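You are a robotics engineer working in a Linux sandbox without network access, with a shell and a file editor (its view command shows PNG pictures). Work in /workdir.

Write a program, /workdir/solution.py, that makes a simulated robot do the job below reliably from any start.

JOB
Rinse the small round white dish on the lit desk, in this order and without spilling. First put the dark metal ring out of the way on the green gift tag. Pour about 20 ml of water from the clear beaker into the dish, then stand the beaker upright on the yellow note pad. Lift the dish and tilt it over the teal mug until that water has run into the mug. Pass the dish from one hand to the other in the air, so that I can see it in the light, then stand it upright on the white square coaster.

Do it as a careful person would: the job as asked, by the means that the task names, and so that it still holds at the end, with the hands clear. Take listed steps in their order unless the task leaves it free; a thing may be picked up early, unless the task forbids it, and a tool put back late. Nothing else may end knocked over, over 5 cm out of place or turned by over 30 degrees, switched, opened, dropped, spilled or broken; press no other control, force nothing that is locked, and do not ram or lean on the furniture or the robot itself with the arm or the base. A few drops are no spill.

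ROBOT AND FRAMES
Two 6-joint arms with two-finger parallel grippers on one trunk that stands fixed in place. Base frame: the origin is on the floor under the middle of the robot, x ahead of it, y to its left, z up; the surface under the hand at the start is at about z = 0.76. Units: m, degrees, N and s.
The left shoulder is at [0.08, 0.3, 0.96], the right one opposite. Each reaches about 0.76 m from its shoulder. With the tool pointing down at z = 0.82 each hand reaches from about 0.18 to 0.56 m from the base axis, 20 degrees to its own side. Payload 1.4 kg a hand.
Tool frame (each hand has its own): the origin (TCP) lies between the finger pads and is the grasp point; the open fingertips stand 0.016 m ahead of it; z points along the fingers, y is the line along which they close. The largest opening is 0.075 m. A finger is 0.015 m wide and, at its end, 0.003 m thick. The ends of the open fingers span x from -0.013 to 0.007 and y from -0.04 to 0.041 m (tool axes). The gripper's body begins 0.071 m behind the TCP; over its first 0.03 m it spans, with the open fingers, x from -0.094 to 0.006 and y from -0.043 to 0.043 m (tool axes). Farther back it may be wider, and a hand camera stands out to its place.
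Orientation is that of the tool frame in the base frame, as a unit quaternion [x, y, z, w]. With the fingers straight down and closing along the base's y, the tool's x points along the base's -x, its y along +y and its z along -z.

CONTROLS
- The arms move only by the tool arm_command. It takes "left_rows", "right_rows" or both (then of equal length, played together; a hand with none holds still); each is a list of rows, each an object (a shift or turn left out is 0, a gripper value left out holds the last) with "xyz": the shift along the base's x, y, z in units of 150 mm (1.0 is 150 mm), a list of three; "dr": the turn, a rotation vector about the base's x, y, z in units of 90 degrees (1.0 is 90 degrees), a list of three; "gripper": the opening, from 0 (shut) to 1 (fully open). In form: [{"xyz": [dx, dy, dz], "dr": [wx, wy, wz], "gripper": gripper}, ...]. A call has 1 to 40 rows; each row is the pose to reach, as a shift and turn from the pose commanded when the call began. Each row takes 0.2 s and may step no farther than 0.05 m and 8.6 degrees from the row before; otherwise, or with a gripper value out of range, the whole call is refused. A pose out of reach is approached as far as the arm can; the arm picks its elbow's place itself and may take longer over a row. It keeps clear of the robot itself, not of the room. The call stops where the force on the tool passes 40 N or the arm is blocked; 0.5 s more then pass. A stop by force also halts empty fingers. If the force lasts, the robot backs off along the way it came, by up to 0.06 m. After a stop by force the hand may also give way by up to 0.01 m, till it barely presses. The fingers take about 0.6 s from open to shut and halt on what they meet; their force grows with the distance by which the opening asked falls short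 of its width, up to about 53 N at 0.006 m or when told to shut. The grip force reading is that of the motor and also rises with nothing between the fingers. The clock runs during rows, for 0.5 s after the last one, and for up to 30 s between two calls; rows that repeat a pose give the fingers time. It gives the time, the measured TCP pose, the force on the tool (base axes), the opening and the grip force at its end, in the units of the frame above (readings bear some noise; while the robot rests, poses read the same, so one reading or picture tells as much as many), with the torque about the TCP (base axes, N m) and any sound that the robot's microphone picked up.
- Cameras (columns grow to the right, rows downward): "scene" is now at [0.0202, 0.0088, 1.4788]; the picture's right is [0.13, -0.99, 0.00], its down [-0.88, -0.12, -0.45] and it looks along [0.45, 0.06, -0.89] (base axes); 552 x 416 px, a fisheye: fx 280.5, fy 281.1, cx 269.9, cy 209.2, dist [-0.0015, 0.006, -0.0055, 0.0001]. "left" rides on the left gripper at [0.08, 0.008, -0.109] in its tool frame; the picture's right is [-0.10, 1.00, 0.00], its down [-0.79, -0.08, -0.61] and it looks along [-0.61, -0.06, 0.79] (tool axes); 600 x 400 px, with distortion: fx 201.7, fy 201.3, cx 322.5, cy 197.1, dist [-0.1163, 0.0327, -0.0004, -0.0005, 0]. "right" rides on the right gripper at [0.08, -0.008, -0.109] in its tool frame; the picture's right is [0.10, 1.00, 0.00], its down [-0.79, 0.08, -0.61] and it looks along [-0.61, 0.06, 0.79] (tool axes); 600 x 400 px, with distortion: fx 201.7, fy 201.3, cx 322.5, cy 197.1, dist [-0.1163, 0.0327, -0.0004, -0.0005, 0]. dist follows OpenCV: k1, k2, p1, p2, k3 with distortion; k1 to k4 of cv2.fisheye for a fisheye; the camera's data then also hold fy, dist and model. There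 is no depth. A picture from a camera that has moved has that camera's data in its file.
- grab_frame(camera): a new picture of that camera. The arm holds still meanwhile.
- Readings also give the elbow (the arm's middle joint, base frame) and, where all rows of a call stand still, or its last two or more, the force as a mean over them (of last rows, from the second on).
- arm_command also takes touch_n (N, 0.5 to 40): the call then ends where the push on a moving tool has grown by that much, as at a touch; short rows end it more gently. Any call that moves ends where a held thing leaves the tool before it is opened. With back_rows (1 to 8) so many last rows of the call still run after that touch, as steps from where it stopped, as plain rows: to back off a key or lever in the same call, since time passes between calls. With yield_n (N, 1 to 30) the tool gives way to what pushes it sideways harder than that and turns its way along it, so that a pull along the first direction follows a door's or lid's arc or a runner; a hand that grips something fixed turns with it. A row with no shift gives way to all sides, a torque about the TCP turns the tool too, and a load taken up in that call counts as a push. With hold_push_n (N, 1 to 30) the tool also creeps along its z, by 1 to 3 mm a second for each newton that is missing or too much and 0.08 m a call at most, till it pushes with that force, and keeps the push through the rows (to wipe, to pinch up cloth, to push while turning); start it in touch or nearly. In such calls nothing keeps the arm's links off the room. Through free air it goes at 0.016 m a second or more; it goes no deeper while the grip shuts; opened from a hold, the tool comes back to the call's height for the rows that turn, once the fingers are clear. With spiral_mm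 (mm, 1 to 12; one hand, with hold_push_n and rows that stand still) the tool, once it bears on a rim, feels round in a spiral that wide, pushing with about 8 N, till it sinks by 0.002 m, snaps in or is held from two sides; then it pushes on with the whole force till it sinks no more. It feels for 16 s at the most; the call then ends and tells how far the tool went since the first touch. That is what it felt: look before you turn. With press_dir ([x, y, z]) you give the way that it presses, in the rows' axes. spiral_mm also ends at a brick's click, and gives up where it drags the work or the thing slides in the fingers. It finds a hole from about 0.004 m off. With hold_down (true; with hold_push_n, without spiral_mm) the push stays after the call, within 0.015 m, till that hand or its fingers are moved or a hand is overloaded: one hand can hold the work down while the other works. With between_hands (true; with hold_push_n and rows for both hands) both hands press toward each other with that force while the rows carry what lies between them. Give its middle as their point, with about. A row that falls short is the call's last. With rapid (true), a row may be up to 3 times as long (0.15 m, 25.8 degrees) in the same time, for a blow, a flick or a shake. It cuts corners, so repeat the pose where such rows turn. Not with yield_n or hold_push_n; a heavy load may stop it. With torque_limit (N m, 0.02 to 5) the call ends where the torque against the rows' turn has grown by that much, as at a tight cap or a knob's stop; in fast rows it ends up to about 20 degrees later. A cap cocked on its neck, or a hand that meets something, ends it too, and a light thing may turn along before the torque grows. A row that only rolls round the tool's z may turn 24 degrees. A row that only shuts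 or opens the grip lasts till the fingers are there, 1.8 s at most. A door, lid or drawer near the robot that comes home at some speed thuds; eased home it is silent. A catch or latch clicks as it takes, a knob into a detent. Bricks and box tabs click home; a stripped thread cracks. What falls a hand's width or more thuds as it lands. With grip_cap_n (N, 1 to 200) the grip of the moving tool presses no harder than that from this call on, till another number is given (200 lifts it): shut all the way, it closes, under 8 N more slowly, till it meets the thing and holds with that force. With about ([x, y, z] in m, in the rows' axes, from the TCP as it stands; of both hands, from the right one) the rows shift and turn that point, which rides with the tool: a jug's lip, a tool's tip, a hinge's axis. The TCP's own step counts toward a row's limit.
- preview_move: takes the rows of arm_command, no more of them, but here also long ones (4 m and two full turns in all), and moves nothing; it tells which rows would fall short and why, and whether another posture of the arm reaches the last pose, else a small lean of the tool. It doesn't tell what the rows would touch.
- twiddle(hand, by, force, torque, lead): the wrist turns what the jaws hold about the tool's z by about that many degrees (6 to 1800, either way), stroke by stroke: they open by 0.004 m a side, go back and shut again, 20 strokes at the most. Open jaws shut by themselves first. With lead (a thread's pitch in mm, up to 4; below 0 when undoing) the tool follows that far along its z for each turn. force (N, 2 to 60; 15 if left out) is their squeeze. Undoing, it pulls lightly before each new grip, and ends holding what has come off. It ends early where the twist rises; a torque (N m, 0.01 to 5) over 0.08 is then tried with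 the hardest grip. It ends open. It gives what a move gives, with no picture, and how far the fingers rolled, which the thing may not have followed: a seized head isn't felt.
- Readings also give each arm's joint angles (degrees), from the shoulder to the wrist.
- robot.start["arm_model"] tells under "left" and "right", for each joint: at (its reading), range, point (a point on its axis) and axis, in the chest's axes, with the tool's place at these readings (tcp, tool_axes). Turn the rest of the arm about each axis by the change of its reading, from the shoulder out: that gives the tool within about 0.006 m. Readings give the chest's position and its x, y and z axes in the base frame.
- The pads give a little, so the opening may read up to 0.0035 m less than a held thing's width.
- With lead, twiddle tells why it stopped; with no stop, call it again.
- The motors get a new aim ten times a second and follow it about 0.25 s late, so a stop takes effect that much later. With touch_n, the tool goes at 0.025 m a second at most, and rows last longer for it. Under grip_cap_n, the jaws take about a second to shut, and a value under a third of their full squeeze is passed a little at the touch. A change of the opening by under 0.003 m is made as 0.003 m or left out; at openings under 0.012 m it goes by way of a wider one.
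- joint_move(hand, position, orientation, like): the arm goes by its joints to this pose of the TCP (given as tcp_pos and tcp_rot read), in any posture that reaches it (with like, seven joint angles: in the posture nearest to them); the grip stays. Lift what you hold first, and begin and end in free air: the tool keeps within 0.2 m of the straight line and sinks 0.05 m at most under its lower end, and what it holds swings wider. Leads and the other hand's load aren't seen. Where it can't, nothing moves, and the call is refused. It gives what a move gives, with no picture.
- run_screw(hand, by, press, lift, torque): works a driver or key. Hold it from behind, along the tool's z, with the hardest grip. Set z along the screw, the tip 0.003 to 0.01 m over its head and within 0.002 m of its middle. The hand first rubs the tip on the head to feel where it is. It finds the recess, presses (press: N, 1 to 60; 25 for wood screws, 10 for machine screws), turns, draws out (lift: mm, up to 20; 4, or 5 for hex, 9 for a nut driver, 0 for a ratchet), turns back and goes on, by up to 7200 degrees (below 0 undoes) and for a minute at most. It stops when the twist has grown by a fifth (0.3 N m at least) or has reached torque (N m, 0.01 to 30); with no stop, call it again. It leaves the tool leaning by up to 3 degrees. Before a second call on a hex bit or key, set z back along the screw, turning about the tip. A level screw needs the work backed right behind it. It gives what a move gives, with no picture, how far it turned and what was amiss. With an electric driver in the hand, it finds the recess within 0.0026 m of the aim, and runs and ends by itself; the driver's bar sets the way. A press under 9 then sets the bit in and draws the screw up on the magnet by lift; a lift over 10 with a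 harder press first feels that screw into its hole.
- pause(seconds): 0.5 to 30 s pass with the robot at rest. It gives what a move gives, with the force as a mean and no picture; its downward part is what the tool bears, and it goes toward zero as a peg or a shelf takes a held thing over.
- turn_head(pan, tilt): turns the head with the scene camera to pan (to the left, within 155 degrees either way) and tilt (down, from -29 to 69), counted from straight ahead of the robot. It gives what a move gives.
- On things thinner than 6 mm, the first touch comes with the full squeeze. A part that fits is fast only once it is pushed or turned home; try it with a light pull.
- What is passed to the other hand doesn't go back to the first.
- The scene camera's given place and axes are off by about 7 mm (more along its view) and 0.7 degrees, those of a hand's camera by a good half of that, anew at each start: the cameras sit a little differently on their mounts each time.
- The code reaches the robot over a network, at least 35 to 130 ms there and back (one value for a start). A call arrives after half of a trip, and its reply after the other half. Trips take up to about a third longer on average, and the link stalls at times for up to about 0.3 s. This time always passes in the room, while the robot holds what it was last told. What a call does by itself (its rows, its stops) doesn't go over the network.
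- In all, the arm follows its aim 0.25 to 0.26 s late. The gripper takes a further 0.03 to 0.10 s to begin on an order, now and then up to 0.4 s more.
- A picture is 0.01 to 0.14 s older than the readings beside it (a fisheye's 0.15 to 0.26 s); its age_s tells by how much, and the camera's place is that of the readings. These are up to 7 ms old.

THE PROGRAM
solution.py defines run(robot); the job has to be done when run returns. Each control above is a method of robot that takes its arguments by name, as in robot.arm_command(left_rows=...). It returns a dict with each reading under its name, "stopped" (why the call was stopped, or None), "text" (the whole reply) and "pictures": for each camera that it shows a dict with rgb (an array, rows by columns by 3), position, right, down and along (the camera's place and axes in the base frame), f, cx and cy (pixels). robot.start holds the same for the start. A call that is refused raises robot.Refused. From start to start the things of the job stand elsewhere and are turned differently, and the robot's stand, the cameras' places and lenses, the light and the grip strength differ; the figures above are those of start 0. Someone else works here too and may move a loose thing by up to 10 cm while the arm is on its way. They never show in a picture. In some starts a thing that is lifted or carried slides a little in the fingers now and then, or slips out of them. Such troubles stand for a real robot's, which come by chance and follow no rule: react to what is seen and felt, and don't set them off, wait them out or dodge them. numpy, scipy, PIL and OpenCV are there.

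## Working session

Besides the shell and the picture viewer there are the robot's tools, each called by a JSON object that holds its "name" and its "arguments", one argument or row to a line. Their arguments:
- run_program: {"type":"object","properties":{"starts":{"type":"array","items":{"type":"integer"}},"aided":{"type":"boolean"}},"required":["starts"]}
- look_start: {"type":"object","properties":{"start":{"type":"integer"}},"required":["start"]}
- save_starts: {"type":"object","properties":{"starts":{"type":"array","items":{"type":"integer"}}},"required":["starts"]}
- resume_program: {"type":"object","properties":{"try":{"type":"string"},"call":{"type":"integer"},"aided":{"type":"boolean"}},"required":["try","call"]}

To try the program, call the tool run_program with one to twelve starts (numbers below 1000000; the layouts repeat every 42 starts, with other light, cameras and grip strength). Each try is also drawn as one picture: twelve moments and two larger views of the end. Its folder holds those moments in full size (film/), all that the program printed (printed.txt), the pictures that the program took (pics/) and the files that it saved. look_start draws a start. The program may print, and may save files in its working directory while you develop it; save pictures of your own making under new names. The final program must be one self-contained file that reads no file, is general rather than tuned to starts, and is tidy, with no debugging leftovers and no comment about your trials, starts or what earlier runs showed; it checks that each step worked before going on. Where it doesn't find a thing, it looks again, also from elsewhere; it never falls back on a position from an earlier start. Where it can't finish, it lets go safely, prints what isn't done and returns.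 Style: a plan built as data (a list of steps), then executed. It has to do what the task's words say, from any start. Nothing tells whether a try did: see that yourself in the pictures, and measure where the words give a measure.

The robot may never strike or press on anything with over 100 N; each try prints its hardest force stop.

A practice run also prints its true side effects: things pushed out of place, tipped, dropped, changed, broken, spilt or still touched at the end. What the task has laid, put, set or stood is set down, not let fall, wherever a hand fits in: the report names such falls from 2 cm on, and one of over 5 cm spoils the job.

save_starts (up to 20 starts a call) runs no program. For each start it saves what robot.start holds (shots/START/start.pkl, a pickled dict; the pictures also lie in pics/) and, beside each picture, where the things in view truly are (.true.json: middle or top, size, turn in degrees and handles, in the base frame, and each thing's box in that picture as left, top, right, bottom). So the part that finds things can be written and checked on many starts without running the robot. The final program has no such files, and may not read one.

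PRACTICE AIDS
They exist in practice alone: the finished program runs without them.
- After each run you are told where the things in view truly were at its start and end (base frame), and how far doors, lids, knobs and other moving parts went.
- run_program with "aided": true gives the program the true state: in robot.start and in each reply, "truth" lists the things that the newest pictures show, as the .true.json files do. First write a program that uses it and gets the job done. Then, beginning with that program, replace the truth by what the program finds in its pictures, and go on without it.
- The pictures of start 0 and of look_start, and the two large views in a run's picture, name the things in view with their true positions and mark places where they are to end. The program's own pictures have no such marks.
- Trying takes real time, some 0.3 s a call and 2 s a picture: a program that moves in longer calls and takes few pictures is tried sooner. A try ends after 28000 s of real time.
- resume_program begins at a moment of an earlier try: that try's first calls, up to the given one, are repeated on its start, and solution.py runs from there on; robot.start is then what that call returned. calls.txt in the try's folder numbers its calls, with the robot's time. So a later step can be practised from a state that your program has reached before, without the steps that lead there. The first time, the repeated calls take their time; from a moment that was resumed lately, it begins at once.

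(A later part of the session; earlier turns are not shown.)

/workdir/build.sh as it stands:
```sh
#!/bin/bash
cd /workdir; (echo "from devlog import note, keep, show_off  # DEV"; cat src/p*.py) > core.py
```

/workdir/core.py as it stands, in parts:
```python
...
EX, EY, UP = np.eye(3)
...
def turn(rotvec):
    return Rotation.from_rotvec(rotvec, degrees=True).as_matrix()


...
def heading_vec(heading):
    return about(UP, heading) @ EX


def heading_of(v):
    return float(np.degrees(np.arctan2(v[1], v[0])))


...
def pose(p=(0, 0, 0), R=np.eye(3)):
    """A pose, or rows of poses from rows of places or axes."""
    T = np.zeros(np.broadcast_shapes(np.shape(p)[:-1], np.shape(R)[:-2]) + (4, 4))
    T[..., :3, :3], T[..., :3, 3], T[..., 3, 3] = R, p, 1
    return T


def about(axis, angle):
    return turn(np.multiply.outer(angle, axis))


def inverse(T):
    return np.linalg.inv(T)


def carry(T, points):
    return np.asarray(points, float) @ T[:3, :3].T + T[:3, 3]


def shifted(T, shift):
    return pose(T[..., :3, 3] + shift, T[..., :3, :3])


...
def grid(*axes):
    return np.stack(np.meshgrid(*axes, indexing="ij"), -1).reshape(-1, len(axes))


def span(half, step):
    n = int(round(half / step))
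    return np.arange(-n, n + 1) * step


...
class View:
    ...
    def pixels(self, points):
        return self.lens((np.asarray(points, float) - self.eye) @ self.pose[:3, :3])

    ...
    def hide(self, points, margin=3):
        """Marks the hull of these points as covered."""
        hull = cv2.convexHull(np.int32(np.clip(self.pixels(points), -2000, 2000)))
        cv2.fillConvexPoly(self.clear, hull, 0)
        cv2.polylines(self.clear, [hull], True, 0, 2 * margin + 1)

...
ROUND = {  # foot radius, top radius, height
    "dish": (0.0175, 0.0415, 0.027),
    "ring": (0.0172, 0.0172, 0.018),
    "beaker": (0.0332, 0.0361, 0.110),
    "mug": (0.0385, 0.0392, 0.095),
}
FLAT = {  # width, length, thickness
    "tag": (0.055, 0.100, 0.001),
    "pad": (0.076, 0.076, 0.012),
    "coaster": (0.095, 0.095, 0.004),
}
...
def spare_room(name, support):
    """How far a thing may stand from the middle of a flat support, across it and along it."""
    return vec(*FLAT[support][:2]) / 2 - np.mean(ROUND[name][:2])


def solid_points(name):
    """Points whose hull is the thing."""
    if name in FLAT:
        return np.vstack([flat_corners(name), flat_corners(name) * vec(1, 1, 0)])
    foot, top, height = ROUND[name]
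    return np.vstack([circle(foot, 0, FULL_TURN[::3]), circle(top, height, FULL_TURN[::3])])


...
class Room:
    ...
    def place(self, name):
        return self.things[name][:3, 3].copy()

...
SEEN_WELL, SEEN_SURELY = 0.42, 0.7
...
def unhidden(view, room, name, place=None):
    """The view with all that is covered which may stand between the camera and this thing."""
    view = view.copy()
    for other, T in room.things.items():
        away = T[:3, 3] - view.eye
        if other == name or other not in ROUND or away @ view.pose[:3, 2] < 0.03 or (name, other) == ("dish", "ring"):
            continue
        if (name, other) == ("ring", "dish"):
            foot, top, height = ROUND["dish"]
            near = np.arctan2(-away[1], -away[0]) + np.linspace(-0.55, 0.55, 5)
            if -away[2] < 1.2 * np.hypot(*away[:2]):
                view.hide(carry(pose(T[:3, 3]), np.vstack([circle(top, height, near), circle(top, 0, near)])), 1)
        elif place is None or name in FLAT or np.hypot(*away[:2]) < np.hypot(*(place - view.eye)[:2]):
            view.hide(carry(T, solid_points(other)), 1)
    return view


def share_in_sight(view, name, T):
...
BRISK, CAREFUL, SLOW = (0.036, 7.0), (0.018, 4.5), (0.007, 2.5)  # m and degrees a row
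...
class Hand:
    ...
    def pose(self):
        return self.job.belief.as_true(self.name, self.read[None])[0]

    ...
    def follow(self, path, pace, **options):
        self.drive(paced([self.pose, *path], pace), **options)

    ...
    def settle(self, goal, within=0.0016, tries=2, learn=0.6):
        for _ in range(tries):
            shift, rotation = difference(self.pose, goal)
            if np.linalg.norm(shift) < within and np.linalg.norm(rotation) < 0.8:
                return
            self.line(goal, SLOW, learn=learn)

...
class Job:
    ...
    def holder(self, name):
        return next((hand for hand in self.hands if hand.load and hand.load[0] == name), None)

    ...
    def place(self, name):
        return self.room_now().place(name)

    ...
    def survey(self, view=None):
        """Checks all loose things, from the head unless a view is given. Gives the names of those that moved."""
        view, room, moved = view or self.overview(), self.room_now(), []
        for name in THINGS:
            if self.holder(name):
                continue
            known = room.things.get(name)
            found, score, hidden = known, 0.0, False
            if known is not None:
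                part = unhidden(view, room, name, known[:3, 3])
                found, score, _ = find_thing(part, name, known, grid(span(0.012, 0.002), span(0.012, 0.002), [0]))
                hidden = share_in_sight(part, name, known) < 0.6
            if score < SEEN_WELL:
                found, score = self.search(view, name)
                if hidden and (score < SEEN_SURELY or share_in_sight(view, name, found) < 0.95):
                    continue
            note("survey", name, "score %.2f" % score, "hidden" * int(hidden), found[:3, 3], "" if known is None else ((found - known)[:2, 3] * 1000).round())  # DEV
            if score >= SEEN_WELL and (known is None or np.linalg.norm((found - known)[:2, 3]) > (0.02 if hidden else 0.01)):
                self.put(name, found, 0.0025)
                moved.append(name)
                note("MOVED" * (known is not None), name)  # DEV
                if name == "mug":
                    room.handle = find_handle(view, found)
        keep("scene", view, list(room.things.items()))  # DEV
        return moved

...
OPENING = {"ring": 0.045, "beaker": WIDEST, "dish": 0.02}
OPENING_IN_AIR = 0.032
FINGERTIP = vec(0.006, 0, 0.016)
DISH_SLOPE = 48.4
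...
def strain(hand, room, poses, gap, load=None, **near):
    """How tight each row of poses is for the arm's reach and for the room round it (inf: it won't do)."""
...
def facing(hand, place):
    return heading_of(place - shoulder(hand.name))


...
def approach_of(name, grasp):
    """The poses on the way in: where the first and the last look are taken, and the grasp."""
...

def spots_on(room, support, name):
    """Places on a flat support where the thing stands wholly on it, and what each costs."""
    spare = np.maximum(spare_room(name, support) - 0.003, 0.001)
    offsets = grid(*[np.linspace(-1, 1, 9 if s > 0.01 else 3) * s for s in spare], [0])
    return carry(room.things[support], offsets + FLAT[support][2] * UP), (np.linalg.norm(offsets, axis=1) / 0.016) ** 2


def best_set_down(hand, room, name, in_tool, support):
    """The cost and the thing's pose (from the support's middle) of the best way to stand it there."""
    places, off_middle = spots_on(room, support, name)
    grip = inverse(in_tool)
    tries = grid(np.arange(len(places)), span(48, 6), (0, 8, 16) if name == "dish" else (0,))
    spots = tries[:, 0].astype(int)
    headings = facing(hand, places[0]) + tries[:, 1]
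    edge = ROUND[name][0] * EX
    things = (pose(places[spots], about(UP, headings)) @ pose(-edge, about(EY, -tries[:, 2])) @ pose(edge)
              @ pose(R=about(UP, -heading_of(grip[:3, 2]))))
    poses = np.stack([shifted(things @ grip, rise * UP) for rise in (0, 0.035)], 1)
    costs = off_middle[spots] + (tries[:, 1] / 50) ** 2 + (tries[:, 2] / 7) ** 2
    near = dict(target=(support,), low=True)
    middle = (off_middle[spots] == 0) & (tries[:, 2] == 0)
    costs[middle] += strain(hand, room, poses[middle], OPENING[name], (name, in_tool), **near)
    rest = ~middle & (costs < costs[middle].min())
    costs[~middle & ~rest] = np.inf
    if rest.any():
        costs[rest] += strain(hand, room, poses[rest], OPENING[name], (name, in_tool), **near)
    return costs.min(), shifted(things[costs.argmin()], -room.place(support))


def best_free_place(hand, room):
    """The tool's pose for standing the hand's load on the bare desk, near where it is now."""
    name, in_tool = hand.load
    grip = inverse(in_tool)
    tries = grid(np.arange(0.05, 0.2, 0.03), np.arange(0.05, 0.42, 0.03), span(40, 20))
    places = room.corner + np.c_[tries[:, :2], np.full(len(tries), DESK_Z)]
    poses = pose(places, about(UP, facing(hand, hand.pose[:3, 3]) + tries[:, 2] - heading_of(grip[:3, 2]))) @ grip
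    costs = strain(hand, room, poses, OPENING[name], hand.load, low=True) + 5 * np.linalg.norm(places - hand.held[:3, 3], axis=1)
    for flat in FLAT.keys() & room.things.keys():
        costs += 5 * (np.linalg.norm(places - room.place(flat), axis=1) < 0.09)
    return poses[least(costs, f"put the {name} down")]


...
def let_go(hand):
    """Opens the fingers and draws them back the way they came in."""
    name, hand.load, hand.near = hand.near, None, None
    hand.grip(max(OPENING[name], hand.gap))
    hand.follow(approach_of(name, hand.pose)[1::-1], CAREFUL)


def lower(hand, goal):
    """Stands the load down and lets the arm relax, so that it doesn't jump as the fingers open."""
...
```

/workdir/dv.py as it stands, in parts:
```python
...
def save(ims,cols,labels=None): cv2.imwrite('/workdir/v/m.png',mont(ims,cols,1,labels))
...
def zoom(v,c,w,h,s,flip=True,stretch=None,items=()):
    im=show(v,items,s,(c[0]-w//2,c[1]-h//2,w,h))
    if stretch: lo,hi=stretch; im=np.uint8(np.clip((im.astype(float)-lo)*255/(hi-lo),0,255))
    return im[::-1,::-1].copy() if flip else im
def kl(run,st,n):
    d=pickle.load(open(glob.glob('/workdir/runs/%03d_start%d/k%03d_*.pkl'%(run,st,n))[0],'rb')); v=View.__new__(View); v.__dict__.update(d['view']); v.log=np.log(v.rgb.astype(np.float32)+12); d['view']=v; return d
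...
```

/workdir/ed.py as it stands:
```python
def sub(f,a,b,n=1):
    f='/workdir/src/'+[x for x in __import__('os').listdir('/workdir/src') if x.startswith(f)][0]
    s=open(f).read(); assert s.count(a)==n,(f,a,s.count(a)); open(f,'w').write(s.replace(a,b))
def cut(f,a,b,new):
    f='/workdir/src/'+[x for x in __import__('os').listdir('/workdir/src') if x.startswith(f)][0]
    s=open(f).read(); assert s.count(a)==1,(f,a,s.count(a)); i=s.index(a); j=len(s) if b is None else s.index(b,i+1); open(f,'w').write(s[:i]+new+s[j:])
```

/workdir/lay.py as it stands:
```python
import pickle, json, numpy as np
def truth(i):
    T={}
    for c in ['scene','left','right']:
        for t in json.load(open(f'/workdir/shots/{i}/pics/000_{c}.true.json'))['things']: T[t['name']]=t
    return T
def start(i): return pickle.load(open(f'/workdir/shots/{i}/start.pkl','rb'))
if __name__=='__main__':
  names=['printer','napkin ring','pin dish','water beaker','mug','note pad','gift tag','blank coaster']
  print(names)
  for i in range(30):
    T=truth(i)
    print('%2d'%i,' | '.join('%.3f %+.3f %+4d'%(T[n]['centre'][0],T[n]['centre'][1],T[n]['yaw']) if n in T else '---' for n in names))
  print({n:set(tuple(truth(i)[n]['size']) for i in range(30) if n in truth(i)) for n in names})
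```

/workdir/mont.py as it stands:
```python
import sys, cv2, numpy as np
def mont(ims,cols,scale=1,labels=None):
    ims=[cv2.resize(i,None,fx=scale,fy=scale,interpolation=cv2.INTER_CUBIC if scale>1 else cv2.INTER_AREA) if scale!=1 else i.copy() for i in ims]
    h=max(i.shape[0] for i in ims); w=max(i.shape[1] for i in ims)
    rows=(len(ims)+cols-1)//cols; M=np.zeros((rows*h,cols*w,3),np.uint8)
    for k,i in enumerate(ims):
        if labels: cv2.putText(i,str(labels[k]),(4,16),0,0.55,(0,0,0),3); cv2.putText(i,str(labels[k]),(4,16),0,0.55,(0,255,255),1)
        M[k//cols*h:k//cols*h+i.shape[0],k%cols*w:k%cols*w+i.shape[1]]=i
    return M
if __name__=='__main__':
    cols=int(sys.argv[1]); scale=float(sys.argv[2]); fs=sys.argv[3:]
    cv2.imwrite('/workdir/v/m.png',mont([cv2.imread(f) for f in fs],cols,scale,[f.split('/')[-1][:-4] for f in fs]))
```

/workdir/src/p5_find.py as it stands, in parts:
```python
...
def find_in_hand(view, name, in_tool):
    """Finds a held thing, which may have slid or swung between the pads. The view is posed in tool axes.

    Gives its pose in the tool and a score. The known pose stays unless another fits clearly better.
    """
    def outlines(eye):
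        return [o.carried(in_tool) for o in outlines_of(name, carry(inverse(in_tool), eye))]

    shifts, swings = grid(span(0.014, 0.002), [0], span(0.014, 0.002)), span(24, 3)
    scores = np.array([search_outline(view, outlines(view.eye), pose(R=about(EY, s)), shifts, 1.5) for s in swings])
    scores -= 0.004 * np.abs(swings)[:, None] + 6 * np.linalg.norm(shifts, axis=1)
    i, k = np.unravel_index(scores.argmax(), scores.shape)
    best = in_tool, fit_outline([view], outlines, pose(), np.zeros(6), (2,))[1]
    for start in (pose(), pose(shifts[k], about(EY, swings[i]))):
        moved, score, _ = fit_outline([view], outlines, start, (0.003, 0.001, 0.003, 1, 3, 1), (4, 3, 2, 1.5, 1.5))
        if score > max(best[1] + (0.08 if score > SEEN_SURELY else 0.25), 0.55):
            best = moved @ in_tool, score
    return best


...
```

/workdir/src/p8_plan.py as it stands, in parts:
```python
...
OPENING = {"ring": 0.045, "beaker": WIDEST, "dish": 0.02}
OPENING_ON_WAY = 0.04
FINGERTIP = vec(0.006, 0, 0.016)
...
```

```bash
cd /workdir; cat dv.py; grep -h "^held.*ring" runs/01[67]_start*/log.txt | cut -c1-120
```

```text
from core import *
import core, pickle, glob, json
from mont import mont
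from lay import start, truth
np.set_printoptions(precision=4,suppress=True,linewidth=200)
NAMES={'ring':'napkin ring','dish':'pin dish','beaker':'water beaker','mug':'mug','tag':'gift tag','pad':'note pad','coaster':'blank coaster'}
def tpose(t): return pose([t['centre'][0],t['centre'][1],t['foot_top_z'][0]],turn(UP*t['yaw']))
def nominal_mount(h):
    s=1 if h=='left' else -1
    A=np.array([[-.0975*s,.9952,0],[0,0,0],[-.609,-.0597*s,.791]]); A[1]=np.cross(A[2],A[0])
    return pose([.08,.008*s,-.1091],Rotation.from_matrix(A.T).as_matrix())
def calib(pics,h,gap=.075):
    vs=[View(p) for p in pics]
    for v in vs: v.pose=nominal_mount(h)
    o=finger_outlines(h,gap); G=grid(*[span(.012,.0015)]*3); sc=sum(search_outline(v,o,np.eye(4),G) for v in vs)
    T,q,_=fit_outline(vs,lambda e:o,pose(G[sc.argmax()]),[.004]*3+[.3]*3); return inverse(T)@nominal_mount(h),q
def show(v,items,s=2,crop=None,gamma=False,mask=False):
    im=v.rgb[:,:,::-1].copy()
    if gamma: im=np.uint8(np.sqrt(im/255)*255)
    if mask: im[v.clear==0]=im[v.clear==0]*[.6,.6,.6]+[70,0,0]
    x0,y0=0,0
    if crop is not None: x0,y0,w,h=[int(c) for c in crop]; x0=min(max(x0,0),im.shape[1]-w); y0=min(max(y0,0),im.shape[0]-h); im=im[y0:y0+h,x0:x0+w]
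    b=cv2.resize(im,None,fx=s,fy=s,interpolation=cv2.INTER_CUBIC)
    for it in items:
        n,T=it[:2]; col=it[2] if len(it)>2 else (255,0,255)
        for o in (outlines_of(n,carry(inverse(T),v.eye)) if isinstance(n,str) else n):
            for u in o.drawn(v,T)[0]: cv2.circle(b,tuple(np.int32(np.clip(((u-[x0,y0])+.5)*s*8,-1e5,1e5))),8,col,-1,cv2.LINE_AA,3)
    return b
def save(ims,cols,labels=None): cv2.imwrite('/workdir/v/m.png',mont(ims,cols,1,labels))
def load(run,n): return pickle.load(open(glob.glob('/workdir/runs/%03d_*/s%02d_*.pkl'%(run,n))[0],'rb'))
def kload(run,n):
    d=pickle.load(open(glob.glob('/workdir/runs/%03d_*/k%03d_*.pkl'%(run,n))[0],'rb')); v=View.__new__(View); v.__dict__.update(d['view']); v.log=np.log(v.rgb.astype(np.float32)+12); d['view']=v; return d
def zoom(v,c,w,h,s,flip=True,stretch=None,items=()):
    im=show(v,items,s,(c[0]-w//2,c[1]-h//2,w,h))
    if stretch: lo,hi=stretch; im=np.uint8(np.clip((im.astype(float)-lo)*255/(hi-lo),0,255))
    return im[::-1,::-1].copy() if flip else im
def kl(run,st,n):
    d=pickle.load(open(glob.glob('/workdir/runs/%03d_start%d/k%03d_*.pkl'%(run,st,n))[0],'rb')); v=View.__new__(View); v.__dict__.update(d['view']); v.log=np.log(v.rgb.astype(np.float32)+12); d['view']=v; return d
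def jpgs(run,st,ns,cols=2,s=0.5):
    fs=[glob.glob('/workdir/runs/%03d_start%d/k%03d_*.jpg'%(run,st,n))[0] for n in ns]
    save([cv2.resize(cv2.imread(f),None,fx=s,fy=s,interpolation=cv2.INTER_AREA) for f in fs],cols,[f.split('/')[-1][:-4] for f in fs])
def topdown(v,centre,heading,z=DESK_Z,half=.13,res=.0005,gain=1):
    a=span(half,res); P=grid(a,a); h=heading_vec(heading); l=np.cross(UP,h)
    W=vec(*centre[:2],z)+P[:,1:2]*h-P[:,:1]*l
    im=v.sample(v.rgb,v.pixels(W)).reshape(len(a),len(a),3)[:,:,::-1].copy(); im=np.uint8(np.clip(im*float(gain),0,255)); n=len(a)//2
    for k in range(-12,13): cv2.line(im,(n+int(k*.01/res),n-3-3*(k%5==0)),(n+int(k*.01/res),n+3+3*(k%5==0)),(255,0,0),1)
    return im
def plot(curves,x,w=1000,h=220,lo=0,hi=1.6,title=''):
    im=np.full((h,w,3),255,np.uint8); cols=[(200,0,0),(0,150,0),(0,0,220),(0,150,200),(200,0,200),(100,100,100),(0,0,0),(200,200,0)]
    X=(x-x[0])/(x[-1]-x[0])*(w-1)
    for t in np.arange(np.ceil(x[0]/10)*10,x[-1],10): u=int((t-x[0])/(x[-1]-x[0])*(w-1)); cv2.line(im,(u,0),(u,h),(220,220,220)); cv2.putText(im,'%d'%t,(u,h-3),0,.35,(0,0,0))
    for i,(l,c) in enumerate(curves):
        cv2.polylines(im,[np.int32(np.c_[X,h-(c-lo)/(hi-lo)*h])],False,cols[i%8],1,cv2.LINE_AA); cv2.putText(im,l,(5,26+12*i),0,.38,cols[i%8])
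    cv2.putText(im,title,(5,12),0,.45,(0,0,0)); return im
held left ring score 0.91 moved [0. 0. 0.] [0. 0. 0.] gap 0.0343
held left ring score 1.00 moved [0. 0. 0.] [0. 0. 0.] gap 0.0343
held left ring score 0.48 moved [0. 0. 0.] [0. 0. 0.] gap 0.0343
held left ring score 1.00 moved [-1.3 -0.1  0.4] [0.  1.1 0. ] gap 0.0347
held left ring score 1.00 moved [0. 0. 0.] [0. 0. 0.] gap 0.0347
held left ring score 0.60 moved [ 1.2 -0.1  1.2] [ 0.1 -8.  -0. ] gap 0.0347
held right ring score 1.04 moved [ 0.4  0.2 -2. ] [-0.1  0.9  0.1] gap 0.0348
held right ring score 1.00 moved [0. 0. 0.] [0. 0. 0.] gap 0.0348
held right ring score 0.96 moved [0. 0. 0.] [0. 0. 0.] gap 0.0348
held left ring score 1.00 moved [0. 0. 0.] [0. 0. 0.] gap 0.0348
held left ring score 1.00 moved [0. 0. 0.] [0. 0. 0.] gap 0.0348
held left ring score 0.40 moved [0. 0. 0.] [0. 0. 0.] gap 0.0348
held left ring score 1.00 moved [0. 0. 0.] [0. 0. 0.] gap 0.0339
held left ring score 1.00 moved [0. 0. 0.] [0. 0. 0.] gap 0.0334
held left ring score 0.28 moved [0. 0. 0.] [0. 0. 0.] gap 0.0334
held left ring score 1.00 moved [-0.6  0.   3.2] [-0.1  6.   0.2] gap 0.0332
held left ring score 0.95 moved [0. 0. 0.] [0. 0. 0.] gap 0.0332
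held left ring score 0.65 moved [0. 0. 0.] [0. 0. 0.] gap 0.0332
held left ring score 1.00 moved [-0.8 -0.  -0.2] [-0.1  1.5  0.1] gap 0.0343
held left ring score 0.96 moved [0. 0. 0.] [0. 0. 0.] gap 0.0343
held left ring score 0.60 moved [1.3 0.  1.4] [ 0.1 -9.1 -0.1] gap 0.0343
held left ring score 1.00 moved [-5.1 -0.3 -0.3] [ 0.1 -7.8 -0. ] gap 0.0333
held right ring score 0.99 moved [-2.2  0.1  0.3] [-0.5  2.1  0.8] gap 0.0332
held left ring score 0.91 moved [-0.4  0.1 -0.6] [-0.  1. -0.] gap 0.0342
held left ring score 1.00 moved [0. 0. 0.] [0. 0. 0.] gap 0.0342
held left ring score 0.57 moved [ 1.8  0.  -0.1] [ 0.2 -5.9 -0.2] gap 0.0342
held left ring score 0.97 moved [-1.3 -0.   0.5] [-0.1  1.2  0.1] gap 0.0332
held left ring score 1.00 moved [0. 0. 0.] [0. 0. 0.] gap 0.0332
held left ring score 0.58 moved [ 1.4 -0.   1.1] [ 0.1 -8.1 -0. ] gap 0.0332
held left ring score 0.93 moved [0. 0. 0.] [0. 0. 0.] gap 0.0347
held left ring score 0.96 moved [0. 0. 0.] [0. 0. 0.] gap 0.0347
held left ring score 0.35 moved [0. 0. 0.] [0. 0. 0.] gap 0.0347
held right ring score 1.00 moved [ 0.3  0.1 -1.8] [-0.   1.1  0. ] gap 0.0345
held right ring score 0.97 moved [0. 0. 0.] [0. 0. 0.] gap 0.0345
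held right ring score 0.94 moved [0. 0. 0.] [0. 0. 0.] gap 0.0345
```

```bash
cd /workdir; grep -h "^held.*beaker" runs/01[67]_start*/log.txt | grep -v "moved \[0. 0. 0.\]" | cut -c1-120; grep -h "^held.*beaker" runs/01[67]_start*/log.txt | awk '{print $5}' | sort -n | awk '{a[NR]=$1} END{print a[1],a[int(NR*.1)],a[int(NR*.5)],a[NR]}';  grep -h "^held.*dish" runs/01[67]_start*/log.txt | grep -v "moved \[0. 0. 0.\]" | cut -c1-120; grep -h "^held.*dish" runs/01[67]_start*/log.txt | awk '{print $5}' | sort -n | awk '{a[NR]=$1} END{print a[1],a[int(NR*.1)],a[int(NR*.5)],a[NR]}'; python offl.py
```

```text
held left beaker score 0.66 moved [-0.9 -0.1  1.9] [ 0.  -0.3 -0.1] gap 0.0684
held left beaker score 0.87 moved [-1.4 -0.3  1.2] [-0.1 -0.7  0.1] gap 0.0689
held left beaker score 0.70 moved [ 0.4 -0.1  0.5] [ 0.1  0.2 -0.1] gap 0.0689
held left beaker score 0.73 moved [-0.6 -0.6  0.6] [ 0.1 -0.7 -0.2] gap 0.0688
held left beaker score 0.88 moved [-0.5 -0.2  0.3] [ 0.  -0.3 -0.1] gap 0.0686
held left beaker score 0.97 moved [ 0.3  0.1 -0.4] [-0.   0.2  0. ] gap 0.0686
held left beaker score 0.70 moved [-1.1 -0.2  0.5] [ 0.  -0.2 -0. ] gap 0.0689
held left beaker score 0.82 moved [0.1 0.1 0.1] [-0.  -0.2  0.1] gap 0.0689
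held left beaker score 0.67 moved [-0.7 -0.3  2. ] [ 0.  -0.2 -0.1] gap 0.0692
held left beaker score 0.77 moved [-0.1 -0.4  1.3] [-0.   0.3 -0. ] gap 0.0676
held left beaker score 0.77 moved [-1.1 -0.4  1.2] [ 0.1 -0.2 -0.3] gap 0.0684
held left beaker score 0.83 moved [-0.3  0.1  0.1] [-0.  -0.1  0. ] gap 0.0684
held left beaker score 0.77 moved [ 0.5  0.  -0.2] [ 0.  -0.8 -0. ] gap 0.0679
held left beaker score 0.88 moved [-0.9 -0.2  0.9] [-0.1 -0.5  0.1] gap 0.0689
held left beaker score 0.74 moved [-1.  -0.7  0.4] [ 0.  -0.6 -0.1] gap 0.0679
held left beaker score 0.68 moved [0.1 0.5 0.3] [-0.1 -0.3  0.3] gap 0.0679
held left beaker score 0.92 moved [-0.2 -0.3 -0.1] [ 0.1  0.1 -0.1] gap 0.0676
held left beaker score 0.94 moved [ 0.2 -0.2 -0. ] [ 0.1 -0.1 -0.1] gap 0.0676
held right beaker score 0.64 moved [2.1 1.4 3. ] [-0.3 -0.4  0.5] gap 0.0679
held right beaker score 0.76 moved [ 0.5 -0.2  0.4] [ 0.2  0.4 -0.3] gap 0.0679
0.21 0.44 0.66 0.97
held left dish score 0.84 moved [ 0.2 -0.7  2.3] [  1.8 -10.5  -0.2] gap 0.0022
held left dish score 0.92 moved [-0.1  0.2  0.7] [0.9 0.7 0.1] gap 0.0021
held right dish score 0.94 moved [ 2.7  1.1 -0.1] [-1.8  2.9  0.9] gap 0.0021
held left dish score 0.82 moved [ 0.3  0.6 -0.4] [ 1.4 -3.9  0.6] gap 0.0049
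held left dish score 0.84 moved [ 0.   0.3 -1.9] [-0.3 -1.4 -0.3] gap 0.0049
held left dish score 0.69 moved [0.7 0.2 1. ] [ 0.3  1.9 -0.2] gap 0.0049
held left dish score 0.66 moved [0.4 0.1 0.2] [-0.3 -0.6  0.1] gap 0.0046
held right dish score 0.97 moved [-2.3  0.7  0.7] [-2.  -0.9  0.7] gap 0.0025
held right dish score 0.97 moved [-1.8  1.2  1.8] [-3. -6.  0.] gap 0.005
held right dish score 0.97 moved [ 0.  -0.3  1.3] [-0.1  0.4  0.1] gap 0.005
held right dish score 0.63 moved [-2.1  0.7 -2.3] [-0.4 -4.5 -0.5] gap 0.0048
held left dish score 0.91 moved [-2.5 -0.3 -1.9] [-1.3 -6.3 -0.7] gap 0.006
held left dish score 0.97 moved [-0.9 -0.8  2.3] [ 2.4  0.8 -1.4] gap 0.0031
held right dish score 0.82 moved [0.8 0.6 1.3] [ 0.1 -1.8  0.4] gap 0.0047
held left dish score 0.84 moved [-2.8 -0.1  3.1] [ 2.  -3.2 -0.5] gap 0.0024
held right dish score 0.55 moved [ 0.8  1.1 -3.4] [ 0.4 -3.8 -0.5] gap 0.0068
held right dish score 0.99 moved [ 1.1 -0.   0.3] [ 0.8  1.8 -0.1] gap 0.0068
held right dish score 0.94 moved [-1.2  0.5  4.2] [-2.  -8.5  0.1] gap 0.004
held right dish score 0.98 moved [1.2 0.1 0.4] [-0.7  1.4  0.1] gap 0.0036
held left dish score 0.98 moved [-0.2  3.1  5.2] [-0.9 -2.6  0.2] gap 0.0034
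held left dish score 0.86 moved [-0.9 -0.4 -0. ] [ 0.4  0.6 -0.1] gap 0.0034
held left dish score 0.97 moved [-3.3 -0.9  2. ] [ 2.3 -2.5 -0.8] gap 0.0022
held right dish score 0.58 moved [-0.1  1.7 -0. ] [-0.  -2.8  0.2] gap 0.0056
held left dish score 0.91 moved [-2.8 -0.5  3.9] [ 1.3 -5.4 -0.3] gap 0.005
held left dish score 0.79 moved [-0.5  0.4  0.7] [-0.4 -0.2  0.2] gap 0.005
held right dish score 0.86 moved [1.5 0.4 0. ] [ 0.5 -1.1  0.3] gap 0.0062
held right dish score 0.94 moved [0.  0.1 0.3] [ 0.7 -0.4  0.1] gap 0.0062
held right dish score 0.99 moved [-1.   0.9  2.2] [-2.3 -0.6  1. ] gap 0.0039
held right dish score 0.97 moved [-0.   0.3  1.5] [-0.7  0.3  0.4] gap 0.0039
held left dish score 1.00 moved [-3.3  1.   1.6] [ 0.7 -5.2  0.6] gap 0.0046
0.11 0.55 0.87 1.00
 0 | ring left  pitch 46 z 0.024 head  -28 pick 0.05 put 1.56 off  7.3 head   -0 | beaker left  pitch 28 z 0.065 head   -3 pick 1.28 put 0.09 off  0.0 head   -9 1.4s
 1 | ring left  pitch 42 z 0.023 head   12 pick 1.30 put 1.09 off  7.3 head  -20 | beaker left  pitch 28 z 0.065 head   -8 pick 1.30 put 0.07 off  0.0 head  -22 1.7s
 2 | ring right pitch 52 z 0.024 head   39 pick 0.02 put 0.21 off  0.0 head   33 | beaker left  pitch 28 z 0.065 head   -3 pick 1.28 put 0.09 off  0.0 head   -9 1.5s
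 3 | ring right pitch 46 z 0.024 head   38 pick 0.03 put 0.22 off  0.0 head   38 | beaker left  pitch 28 z 0.065 head   -2 pick 1.43 put 0.09 off  0.0 head  -19 1.7s
 4 | ring left  pitch 46 z 0.024 head  -28 pick 0.05 put 0.95 off  7.3 head   -9 | beaker left  pitch 28 z 0.065 head   -3 pick 1.28 put 0.07 off  0.0 head  -18 1.4s
 5 | ring left  pitch 46 z 0.024 head    3 pick 1.17 put 0.19 off  0.0 head  -25 | beaker left  pitch 28 z 0.065 head    0 pick 1.45 put 0.07 off  0.0 head  -25 1.5s
 6 | ring right pitch 42 z 0.023 head   29 pick 0.03 put 1.75 off 10.4 head   33 | beaker right pitch 28 z 0.065 head   42 pick 1.11 put 0.20 off  0.0 head   18 1.6s
 7 | ring left  pitch 46 z 0.024 head  -27 pick 0.07 put 0.28 off  0.0 head  -32 | beaker left  pitch 28 z 0.065 head   10 pick 1.52 put 0.07 off  0.0 head  -23 1.5s
 8 | ring left  pitch 52 z 0.024 head  -32 pick 0.09 put 0.32 off  0.0 head  -37 | beaker left  pitch 28 z 0.065 head   -2 pick 1.43 put 0.13 off  0.0 head  -10 1.4s
 9 | ring right pitch 46 z 0.024 head   43 pick 0.44 put 1.00 off  0.0 head   73 | beaker left  pitch 28 z 0.065 head  -13 pick 1.39 put 0.13 off  0.0 head  -10 2.0s
10 | ring left  pitch 42 z 0.023 head   27 pick 2.64 put 1.12 off  7.4 head  -31 | beaker left  pitch 28 z 0.065 head  -29 pick 1.14 put 0.07 off  0.0 head  -23 1.6s
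11 | ring left  pitch 39 z 0.023 head  -28 pick 0.06 put 5.28 off 23.5 head  -23 | beaker left  pitch 28 z 0.065 head   -3 pick 1.28 put 0.09 off  0.0 head   -9 1.3s
12 | ring right pitch 46 z 0.024 head   43 pick 0.32 put 0.46 off  7.3 head   29 | beaker left  pitch 28 z 0.065 head  -20 pick 1.34 put 0.20 off  0.0 head   -9 1.8s
13 | ring left  pitch 46 z 0.024 head  -27 pick 0.07 put 0.57 off  0.0 head  -10 | beaker right pitch 28 z 0.065 head   53 pick 1.11 put 0.38 off  1.4 head   22 1.7s
14 | ring right pitch 39 z 0.023 head   14 pick 0.56 put 4.23 off 16.6 head   23 | beaker left  pitch 28 z 0.065 head  -35 pick 1.13 put 0.07 off  0.0 head  -28 1.4s
15 | ring right pitch 42 z 0.023 head   19 pick 2.18 put 1.25 off  7.3 head   24 | beaker left  pitch 28 z 0.065 head  -30 pick 1.15 put 0.13 off  0.0 head   -8 1.4s
16 | ring right pitch 46 z 0.024 head    8 pick 1.90 put 0.55 off  0.0 head   59 | beaker left  pitch 28 z 0.065 head    3 pick 1.53 put 0.10 off  1.0 head  -10 1.7s
17 | ring right pitch 52 z 0.024 head   29 pick 0.02 put 0.20 off  0.0 head   33 | beaker right pitch 28 z 0.065 head   42 pick 1.11 put 0.20 off  0.0 head   18 1.4s
18 | ring right pitch 42 z 0.023 head   39 pick 0.11 put 2.31 off 16.6 head   22 | beaker left  pitch 28 z 0.065 head  -16 pick 1.30 put 0.13 off  0.0 head   -8 1.2s
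19 | ring right pitch 46 z 0.024 head   39 pick 0.17 put 0.24 off  0.0 head   33 | beaker left  pitch 28 z 0.065 head  -20 pick 1.27 put 0.13 off  0.0 head   -8 1.6s
20 | ring left  pitch 46 z 0.024 head  -28 pick 0.05 put 0.64 off  7.5 head  -28 | beaker left  pitch 28 z 0.065 head   -3 pick 1.28 put 0.09 off  0.0 head   -9 1.8s
21 | ring left  pitch 46 z 0.024 head  -28 pick 0.05 put 0.98 off  7.3 head   -5 | beaker left  pitch 28 z 0.065 head   -3 pick 1.28 put 0.09 off  0.0 head   -9 1.9s
22 | ring left  pitch 52 z 0.024 head  -33 pick 0.07 put 1.06 off 10.4 head    2 | beaker left  pitch 28 z 0.055 head  -24 pick 1.97 put 8.94 off  1.4 head   18 1.8s
23 | ring left  pitch 52 z 0.024 head   13 pick 1.33 put 0.31 off  0.0 head   -2 | beaker left  pitch 28 z 0.065 head  -64 pick 1.65 put 0.07 off  0.0 head  -21 1.7s
24 | ring left  pitch 46 z 0.024 head   18 pick 3.47 put 0.68 off  7.5 head   -0 | beaker left  pitch 28 z 0.065 head  -14 pick 1.40 put 0.07 off  0.0 head  -30 1.7s
25 | ring left  pitch 46 z 0.024 head   13 pick 1.69 put 0.49 off  0.0 head  -27 | beaker left  pitch 28 z 0.065 head    3 pick 1.54 put 0.07 off  0.0 head  -23 1.3s
26 | ring right pitch 42 z 0.023 head   34 pick 0.07 put 1.16 off  0.0 head   39 | beaker left  pitch 28 z 0.065 head  -28 pick 1.16 put 0.13 off  0.0 head   -8 1.4s
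27 | ring right pitch 46 z 0.024 head   58 pick 0.35 put 0.59 off  7.3 head   36 | beaker left  pitch 28 z 0.065 head  -13 pick 1.36 put 0.09 off  0.0 head  -18 1.8s
28 | ring left  pitch 46 z 0.024 head  -32 pick 0.11 put 0.99 off  7.3 head   13 | beaker left  pitch 28 z 0.065 head   -2 pick 1.43 put 0.13 off  0.0 head  -10 1.8s
29 | ring right pitch 46 z 0.024 head   31 pick 0.02 put 0.59 off  7.5 head   41 | beaker left  pitch 28 z 0.065 head  -21 pick 1.11 put 0.09 off  1.0 head  -12 1.6s
```

```bash
cd /workdir; cat > e2.py <<'E'
from ed import *
sub('p8','OPENING_ON_WAY = 0.04','OPENING_ON_WAY = 0.036')
sub('p5','''        if score > max(best[1] + (0.08 if score > SEEN_SURELY else 0.25), 0.55):
''','''        if score > max(best[1] + 0.08, SEEN_SURELY if name == "ring" else 0.6):
''')
sub('p9','''    hand.grip(max(OPENING[name], hand.gap))
    hand.follow(approach_of(name, hand.pose)[1::-1], CAREFUL)
''','''    hand.grip(max(OPENING[name], hand.gap))
    if name == "dish" and not hand.job.holder(name):
        hand.settle(shifted(hand.pose, 0.005 * UP), 0.002)
    hand.follow(approach_of(name, hand.pose)[1::-1], CAREFUL, gap=max(OPENING_ON_WAY, hand.gap))
''')
cut('p8','def spots_on(','def best_free_place(','''def spots_on(room, support, name):
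    """Places on a flat support for the thing, and what each costs. At the outermost it juts out a little."""
    spare = np.maximum(spare_room(name, support) - 0.003, 0.001)
    offsets = grid(*[np.r_[np.linspace(-s, s, 9 if s > 0.02 else 3), -s - 0.006, s + 0.006] for s in spare], [0])
    costs = (np.linalg.norm(offsets, axis=1) / 0.016) ** 2 + 4 * (np.abs(offsets[:, :2]) > spare + 0.001).sum(1)
    return carry(room.things[support], offsets + FLAT[support][2] * UP), costs


def best_set_down(hand, room, name, in_tool, support):
    """The cost and the thing's pose (from the support's middle) of the best way to stand it there.

    Where the reach is short, the thing may come down on the edge of its foot.
    """
    places, off_middle = spots_on(room, support, name)
    grip, leans = inverse(in_tool), np.array(LEANS[name], float)
    spots, swings, ways = grid(np.arange(len(places)), span(48, 6), np.arange(len(leans))).T
    edges = -ROUND[name][0] * heading_vec(leans[:, 1])
    leaning = pose(edges, turn(leans[:, :1] * heading_vec(leans[:, 1] - 90))) @ pose(-edges) @ pose(R=about(UP, -heading_of(grip[:3, 2])))
    things = pose(places[spots], about(UP, facing(hand, places.mean(0)) + swings)) @ leaning[ways]
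    costs, best = off_middle[spots] + (swings / 50) ** 2 + (leans[ways, 0] / 7) ** 2, (np.inf, 0)
    for rows in np.array_split(np.argsort(costs), len(costs) // 200 + 1):
        if costs[rows[0]] < best[0]:
            poses = np.stack([shifted(things[rows] @ grip, rise * UP) for rise in (0, 0.035)], 1)
            totals = costs[rows] + strain(hand, room, poses, OPENING[name], (name, in_tool), target=(support,), low=True)
            best = min(best, (totals.min(), rows[totals.argmin()]))
    return best[0], shifted(things[best[1]], -room.place(support))


''')
sub('p8','''FINGERTIP = ''','''LEANS = {  # by how much and toward which side (0: toward the hand) a thing may lean as it is set down
    "ring": [(0, 0), (7, 180), *itertools.product((7, 14, 21), (-50, 0, 50))],
    "beaker": [(0, 0)],
    "dish": [(0, 0), (8, 0), (16, 0)],
}
FINGERTIP = ''')
sub('p5','''            view.hide(carry(T, solid_points(other)), 1)
''','''            view.hide(carry(T, solid_points(other)), 1)
            if other == "mug" and room.handle is not None:
                view.hide(T[:3, 3] + grid((0.04, 0.077), (-0.007, 0.007), (0.022, 0.088)) @ about(UP, room.handle).T, 1)
''')
sub('p7','if hidden and (score < SEEN_SURELY or','if hidden and (score < 0.9 - 0.1 * self.attempt or')
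E
python e2.py; ./build.sh; python offl.py | cut -c1-175; python - <<'E'
from core import *
for l in [(8,0),(8,50),(8,180)]:
    leans=np.array([l],float); edges=-0.0172*heading_vec(leans[:,1]); T=(pose(edges, turn(leans[:, :1] * heading_vec(leans[:, 1] - 90))) @ pose(-edges))[0]
    print(l,T[:3,2].round(2),T[:3,3].round(4))
E
```

```text
 0 | ring left  pitch 46 z 0.024 head  -28 pick 0.05 put 1.65 off 10.4 head   -9 | beaker left  pitch 28 z 0.065 head   -3 pick 1.28 put 0.09 off  0.0 head   -9 3.2s
 1 | ring left  pitch 42 z 0.023 head   12 pick 1.30 put 1.09 off  7.3 head  -17 | beaker left  pitch 28 z 0.065 head   -8 pick 1.30 put 0.07 off  0.0 head  -22 2.9s
 2 | ring right pitch 52 z 0.024 head   39 pick 0.02 put 0.18 off  0.0 head   34 | beaker left  pitch 28 z 0.065 head   -3 pick 1.28 put 0.09 off  0.0 head   -9 2.5s
 3 | ring right pitch 46 z 0.024 head   38 pick 0.03 put 0.23 off  0.0 head   37 | beaker left  pitch 28 z 0.065 head   -2 pick 1.43 put 0.09 off  0.0 head  -19 2.8s
 4 | ring left  pitch 46 z 0.024 head  -28 pick 0.05 put 0.94 off  7.3 head   -6 | beaker left  pitch 28 z 0.065 head   -3 pick 1.28 put 0.07 off  0.0 head  -18 4.4s
 5 | ring left  pitch 46 z 0.024 head    3 pick 1.17 put 0.19 off  0.0 head  -26 | beaker left  pitch 28 z 0.065 head    0 pick 1.45 put 0.07 off  0.0 head  -25 2.8s
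 6 | ring right pitch 42 z 0.023 head   29 pick 0.03 put 1.70 off 10.4 head   32 | beaker right pitch 28 z 0.065 head   42 pick 1.11 put 0.20 off  0.0 head   18 4.6s
 7 | ring left  pitch 46 z 0.024 head  -27 pick 0.07 put 0.26 off  0.0 head  -32 | beaker left  pitch 28 z 0.065 head   10 pick 1.52 put 0.07 off  0.0 head  -23 2.7s
 8 | ring left  pitch 52 z 0.024 head  -32 pick 0.09 put 0.31 off  0.0 head  -36 | beaker left  pitch 28 z 0.065 head   -2 pick 1.43 put 0.13 off  0.0 head  -10 2.4s
 9 | ring right pitch 46 z 0.024 head   43 pick 0.44 put 0.93 off  0.0 head   74 | beaker left  pitch 28 z 0.065 head  -13 pick 1.39 put 0.13 off  0.0 head  -10 2.6s
10 | ring left  pitch 42 z 0.023 head   27 pick 2.64 put 0.86 off  0.0 head  -28 | beaker left  pitch 28 z 0.065 head  -29 pick 1.14 put 0.07 off  0.0 head  -23 2.8s
11 | ring left  pitch 46 z 0.024 head  -28 pick 0.05 put 5.59 off 23.6 head  -24 | beaker left  pitch 28 z 0.065 head   -3 pick 1.28 put 0.09 off  0.0 head   -9 3.5s
12 | ring right pitch 46 z 0.024 head   43 pick 0.32 put 0.46 off  7.3 head   27 | beaker left  pitch 28 z 0.065 head  -60 pick 1.34 put 0.20 off  0.0 head   -9 2.6s
13 | ring left  pitch 46 z 0.024 head  -27 pick 0.07 put 0.50 off  0.0 head   -9 | beaker right pitch 28 z 0.065 head   53 pick 1.11 put 0.37 off  1.4 head   22 3.0s
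14 | ring right pitch 46 z 0.024 head   14 pick 0.64 put 4.48 off 10.6 head   25 | beaker left  pitch 28 z 0.065 head  -35 pick 1.13 put 0.07 off  0.0 head  -28 3.4s
15 | ring right pitch 42 z 0.023 head   19 pick 2.18 put 1.24 off  7.3 head   22 | beaker left  pitch 28 z 0.065 head  -30 pick 1.15 put 0.13 off  0.0 head   -8 3.6s
16 | ring right pitch 46 z 0.024 head    8 pick 1.90 put 0.59 off  0.0 head   63 | beaker left  pitch 28 z 0.065 head  -57 pick 1.53 put 0.10 off  1.0 head  -11 2.2s
17 | ring right pitch 46 z 0.024 head   29 pick 0.02 put 0.24 off  0.0 head   36 | beaker right pitch 28 z 0.065 head   42 pick 1.11 put 0.20 off  0.0 head   18 2.3s
18 | ring right pitch 42 z 0.023 head   39 pick 0.11 put 2.30 off 16.6 head   23 | beaker left  pitch 28 z 0.065 head  -16 pick 1.30 put 0.13 off  0.0 head   -8 5.4s
19 | ring right pitch 46 z 0.024 head   39 pick 0.17 put 0.27 off  0.0 head   34 | beaker left  pitch 28 z 0.065 head  -20 pick 1.27 put 0.13 off  0.0 head   -8 2.3s
20 | ring left  pitch 46 z 0.024 head  -28 pick 0.05 put 0.47 off  0.0 head  -25 | beaker left  pitch 28 z 0.065 head   -3 pick 1.28 put 0.09 off  0.0 head   -9 2.9s
21 | ring left  pitch 52 z 0.024 head  -28 pick 0.05 put 0.91 off  7.3 head   -4 | beaker left  pitch 28 z 0.065 head   -3 pick 1.28 put 0.09 off  0.0 head   -9 2.4s
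22 | ring left  pitch 52 z 0.024 head  -33 pick 0.07 put 0.86 off  7.3 head    5 | beaker left  pitch 28 z 0.055 head  -24 pick 1.97 put 8.82 off  1.4 head   18 2.5s
23 | ring left  pitch 52 z 0.024 head   13 pick 1.33 put 0.28 off  0.0 head    0 | beaker left  pitch 28 z 0.065 head  -64 pick 1.65 put 0.07 off  0.0 head  -21 4.1s
24 | ring left  pitch 46 z 0.024 head   18 pick 3.47 put 0.79 off  7.5 head   -3 | beaker left  pitch 28 z 0.065 head  -54 pick 1.40 put 0.07 off  0.0 head  -30 3.0s
25 | ring left  pitch 46 z 0.024 head   13 pick 1.69 put 0.51 off  0.0 head  -24 | beaker left  pitch 28 z 0.065 head  -57 pick 1.54 put 0.07 off  0.0 head  -23 3.2s
26 | ring right pitch 42 z 0.023 head   34 pick 0.07 put 1.16 off  7.3 head   41 | beaker left  pitch 28 z 0.065 head  -28 pick 1.16 put 0.13 off  0.0 head   -8 2.5s
27 | ring right pitch 46 z 0.024 head   58 pick 0.35 put 0.52 off  7.3 head   37 | beaker left  pitch 28 z 0.065 head  -13 pick 1.36 put 0.09 off  0.0 head  -18 2.1s
28 | ring left  pitch 46 z 0.024 head  -32 pick 0.11 put 0.97 off  0.0 head    9 | beaker left  pitch 28 z 0.065 head   -2 pick 1.43 put 0.13 off  0.0 head  -10 2.6s
29 | ring right pitch 46 z 0.024 head   31 pick 0.02 put 0.57 off  7.5 head   39 | beaker left  pitch 28 z 0.065 head  -21 pick 1.11 put 0.09 off  1.0 head  -12 2.3s
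(8, 0) [-0.14 -0.    0.99] [-0.0002 -0.      0.0024]
(8, 50) [-0.09 -0.11  0.99] [-0.0001 -0.0001  0.0024]
(8, 180) [ 0.14 -0.    0.99] [ 0.0002 -0.      0.0024]
```

```bash
cd /workdir; sed -n '/===== 4/,/===== 5/p' runs/017_start6/log.txt | grep -E "spot|>|SETB|look|survey beaker" | head -50 | cut -c1-160; grep -h "^spot.*beaker" runs/01[67]_start*/log.txt | cut -c1-100 | awk '{print $2,$5}' | sort | tr '\n' ';'
```

```text
survey beaker score 1.00  [0.47  0.069 0.76 ] [ 0. -0.]
  > k024_scene
look right turn [ 0.02 -0.22 -0.03] sd [0.15 0.14 0.24] doubt 0.6 True
  > k025_right_beaker
spot right beaker score 0.44 off [-11.3  -5.9  -0.6] sd [0.4 0.5 0.2]
look right turn [-0.11 -0.27  0.  ] sd [0.17 0.17 0.23] doubt 0.6 True
  > k026_right_beaker
spot right beaker score 0.50 off [14.1 14.7 -3.2] sd [0.6 0.6 0.3]
SETBACK pour 20 ml into the dish the beaker is not where it was
grip right 0.075 -> 0.075 0.0 [0.4266 0.0324 0.8302] [-1.8, -2.6, 3.3]
survey beaker score 1.00  [0.4702 0.0689 0.76  ] [4. 1.]
  > k027_scene
survey beaker score 1.00  [0.4702 0.0689 0.76  ] [4. 1.]
  > k028_scene
look right turn [-0.02 -0.05  0.17] sd [0.14 0.15 0.23] doubt 0.6 True
  > k029_right_beaker
spot right beaker score 0.56 off [1.4 3.3 3.7] sd [0.5 0.5 0.2]
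SETBACK pour 20 ml into the dish the beaker is not where it was
survey beaker score 0.95  [0.47   0.0691 0.76  ] [4. 2.]
  > k030_scene
survey beaker score 0.95  [0.4699 0.0691 0.76  ] [4. 2.]
  > k031_scene
look right turn [ 0.05 -0.12 -0.21] sd [0.15 0.14 0.14] doubt 0.6 True
  > k032_right_beaker
spot right beaker score 0.58 off [-0.6  2.8  2.3] sd [0.3 0.5 0.2]
look right turn [ 0.12 -0.17 -0.15] sd [0.13 0.13 0.15] doubt 0.6 True
  > k033_right_beaker
spot right beaker score 0.61 off [-0.9  0.1 -1.1] sd [0.3 0.4 0.2]
grip right 0 -> 0.0679 57.7 [0.4674 0.0695 0.825 ] [-2.1, -1.7, 1.8]
  > k034_right_held
look right turn [ 0.24 -0.28  0.1 ] sd [0.12 0.14 0.19] doubt 0.6 True
  > k035_right_held
look right turn [ 0.15 -0.03  0.04] sd [0.12 0.13 0.18] doubt 0.6 True
  > k036_scene
  > k037_right_held
look right turn [0.02 0.35 0.36] sd [0.15 0.16 0.2 ] doubt 0.6 True
  > k038_right_dish
spot right dish score 0.94 off [ 2.3 -1.2  1.6] sd [0.3 0.9 0.7]
  > k039_gauge
  > k040_right_dish
spot right dish score 0.94 off [-0.1 -1.   0.9] sd [0.3 0.9 0.7]
  > k041_right_held
look right turn [ 0.02 -0.1  -0.23] sd [0.15 0.19 0.23] doubt 0.6 True
  > k042_right_dish
spot right dish score 0.98 off [-1.5 -2.4  2.2] sd [0.3 1.8 1.2]
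  > k043_gauge
  > k044_right_dish
spot right dish score 0.98 off [-0.8 -1.8  1.5] sd [0.4 1.8 1.2]
  > k045_right_held
look right turn [ 0.23 -0.07 -0.18] sd [0.15 0.34 0.2 ] doubt 0.6 True
left 0.49;left 0.56;left 0.56;left 0.60;left 0.62;left 0.62;left 0.62;left 0.63;left 0.63;left 0.64;left 0.69;left 0.69;left 0.71;left 0.75;left 0.75;left 0.76;left 0.79;left 0.79;left 0.80;left 0.80;left 0.81;left 0.81;left 0.82;left 0.83;left 0.88;left 0.88;right 0.44;right 0.44;right 0.50;right 0.56;right 0.58;right 0.61;
```

```bash
cd /workdir; python - <<'E'
from dv import *
ims=[]
for r,s,n in((17,6,25),(17,6,26),(17,6,32),(17,6,33)):
    d=kl(r,s,n); v=d['view']; T=d['items'][0][1]; c=v.pixels(T[:3,3]+.055*UP)
    ims+= [zoom(v,c,200,220,2),zoom(v,c,200,220,2,items=[('beaker',T,(255,255,0)),('beaker',d['items'][1][1])])]
save(ims,4)
E
```

```text
(no output)
```

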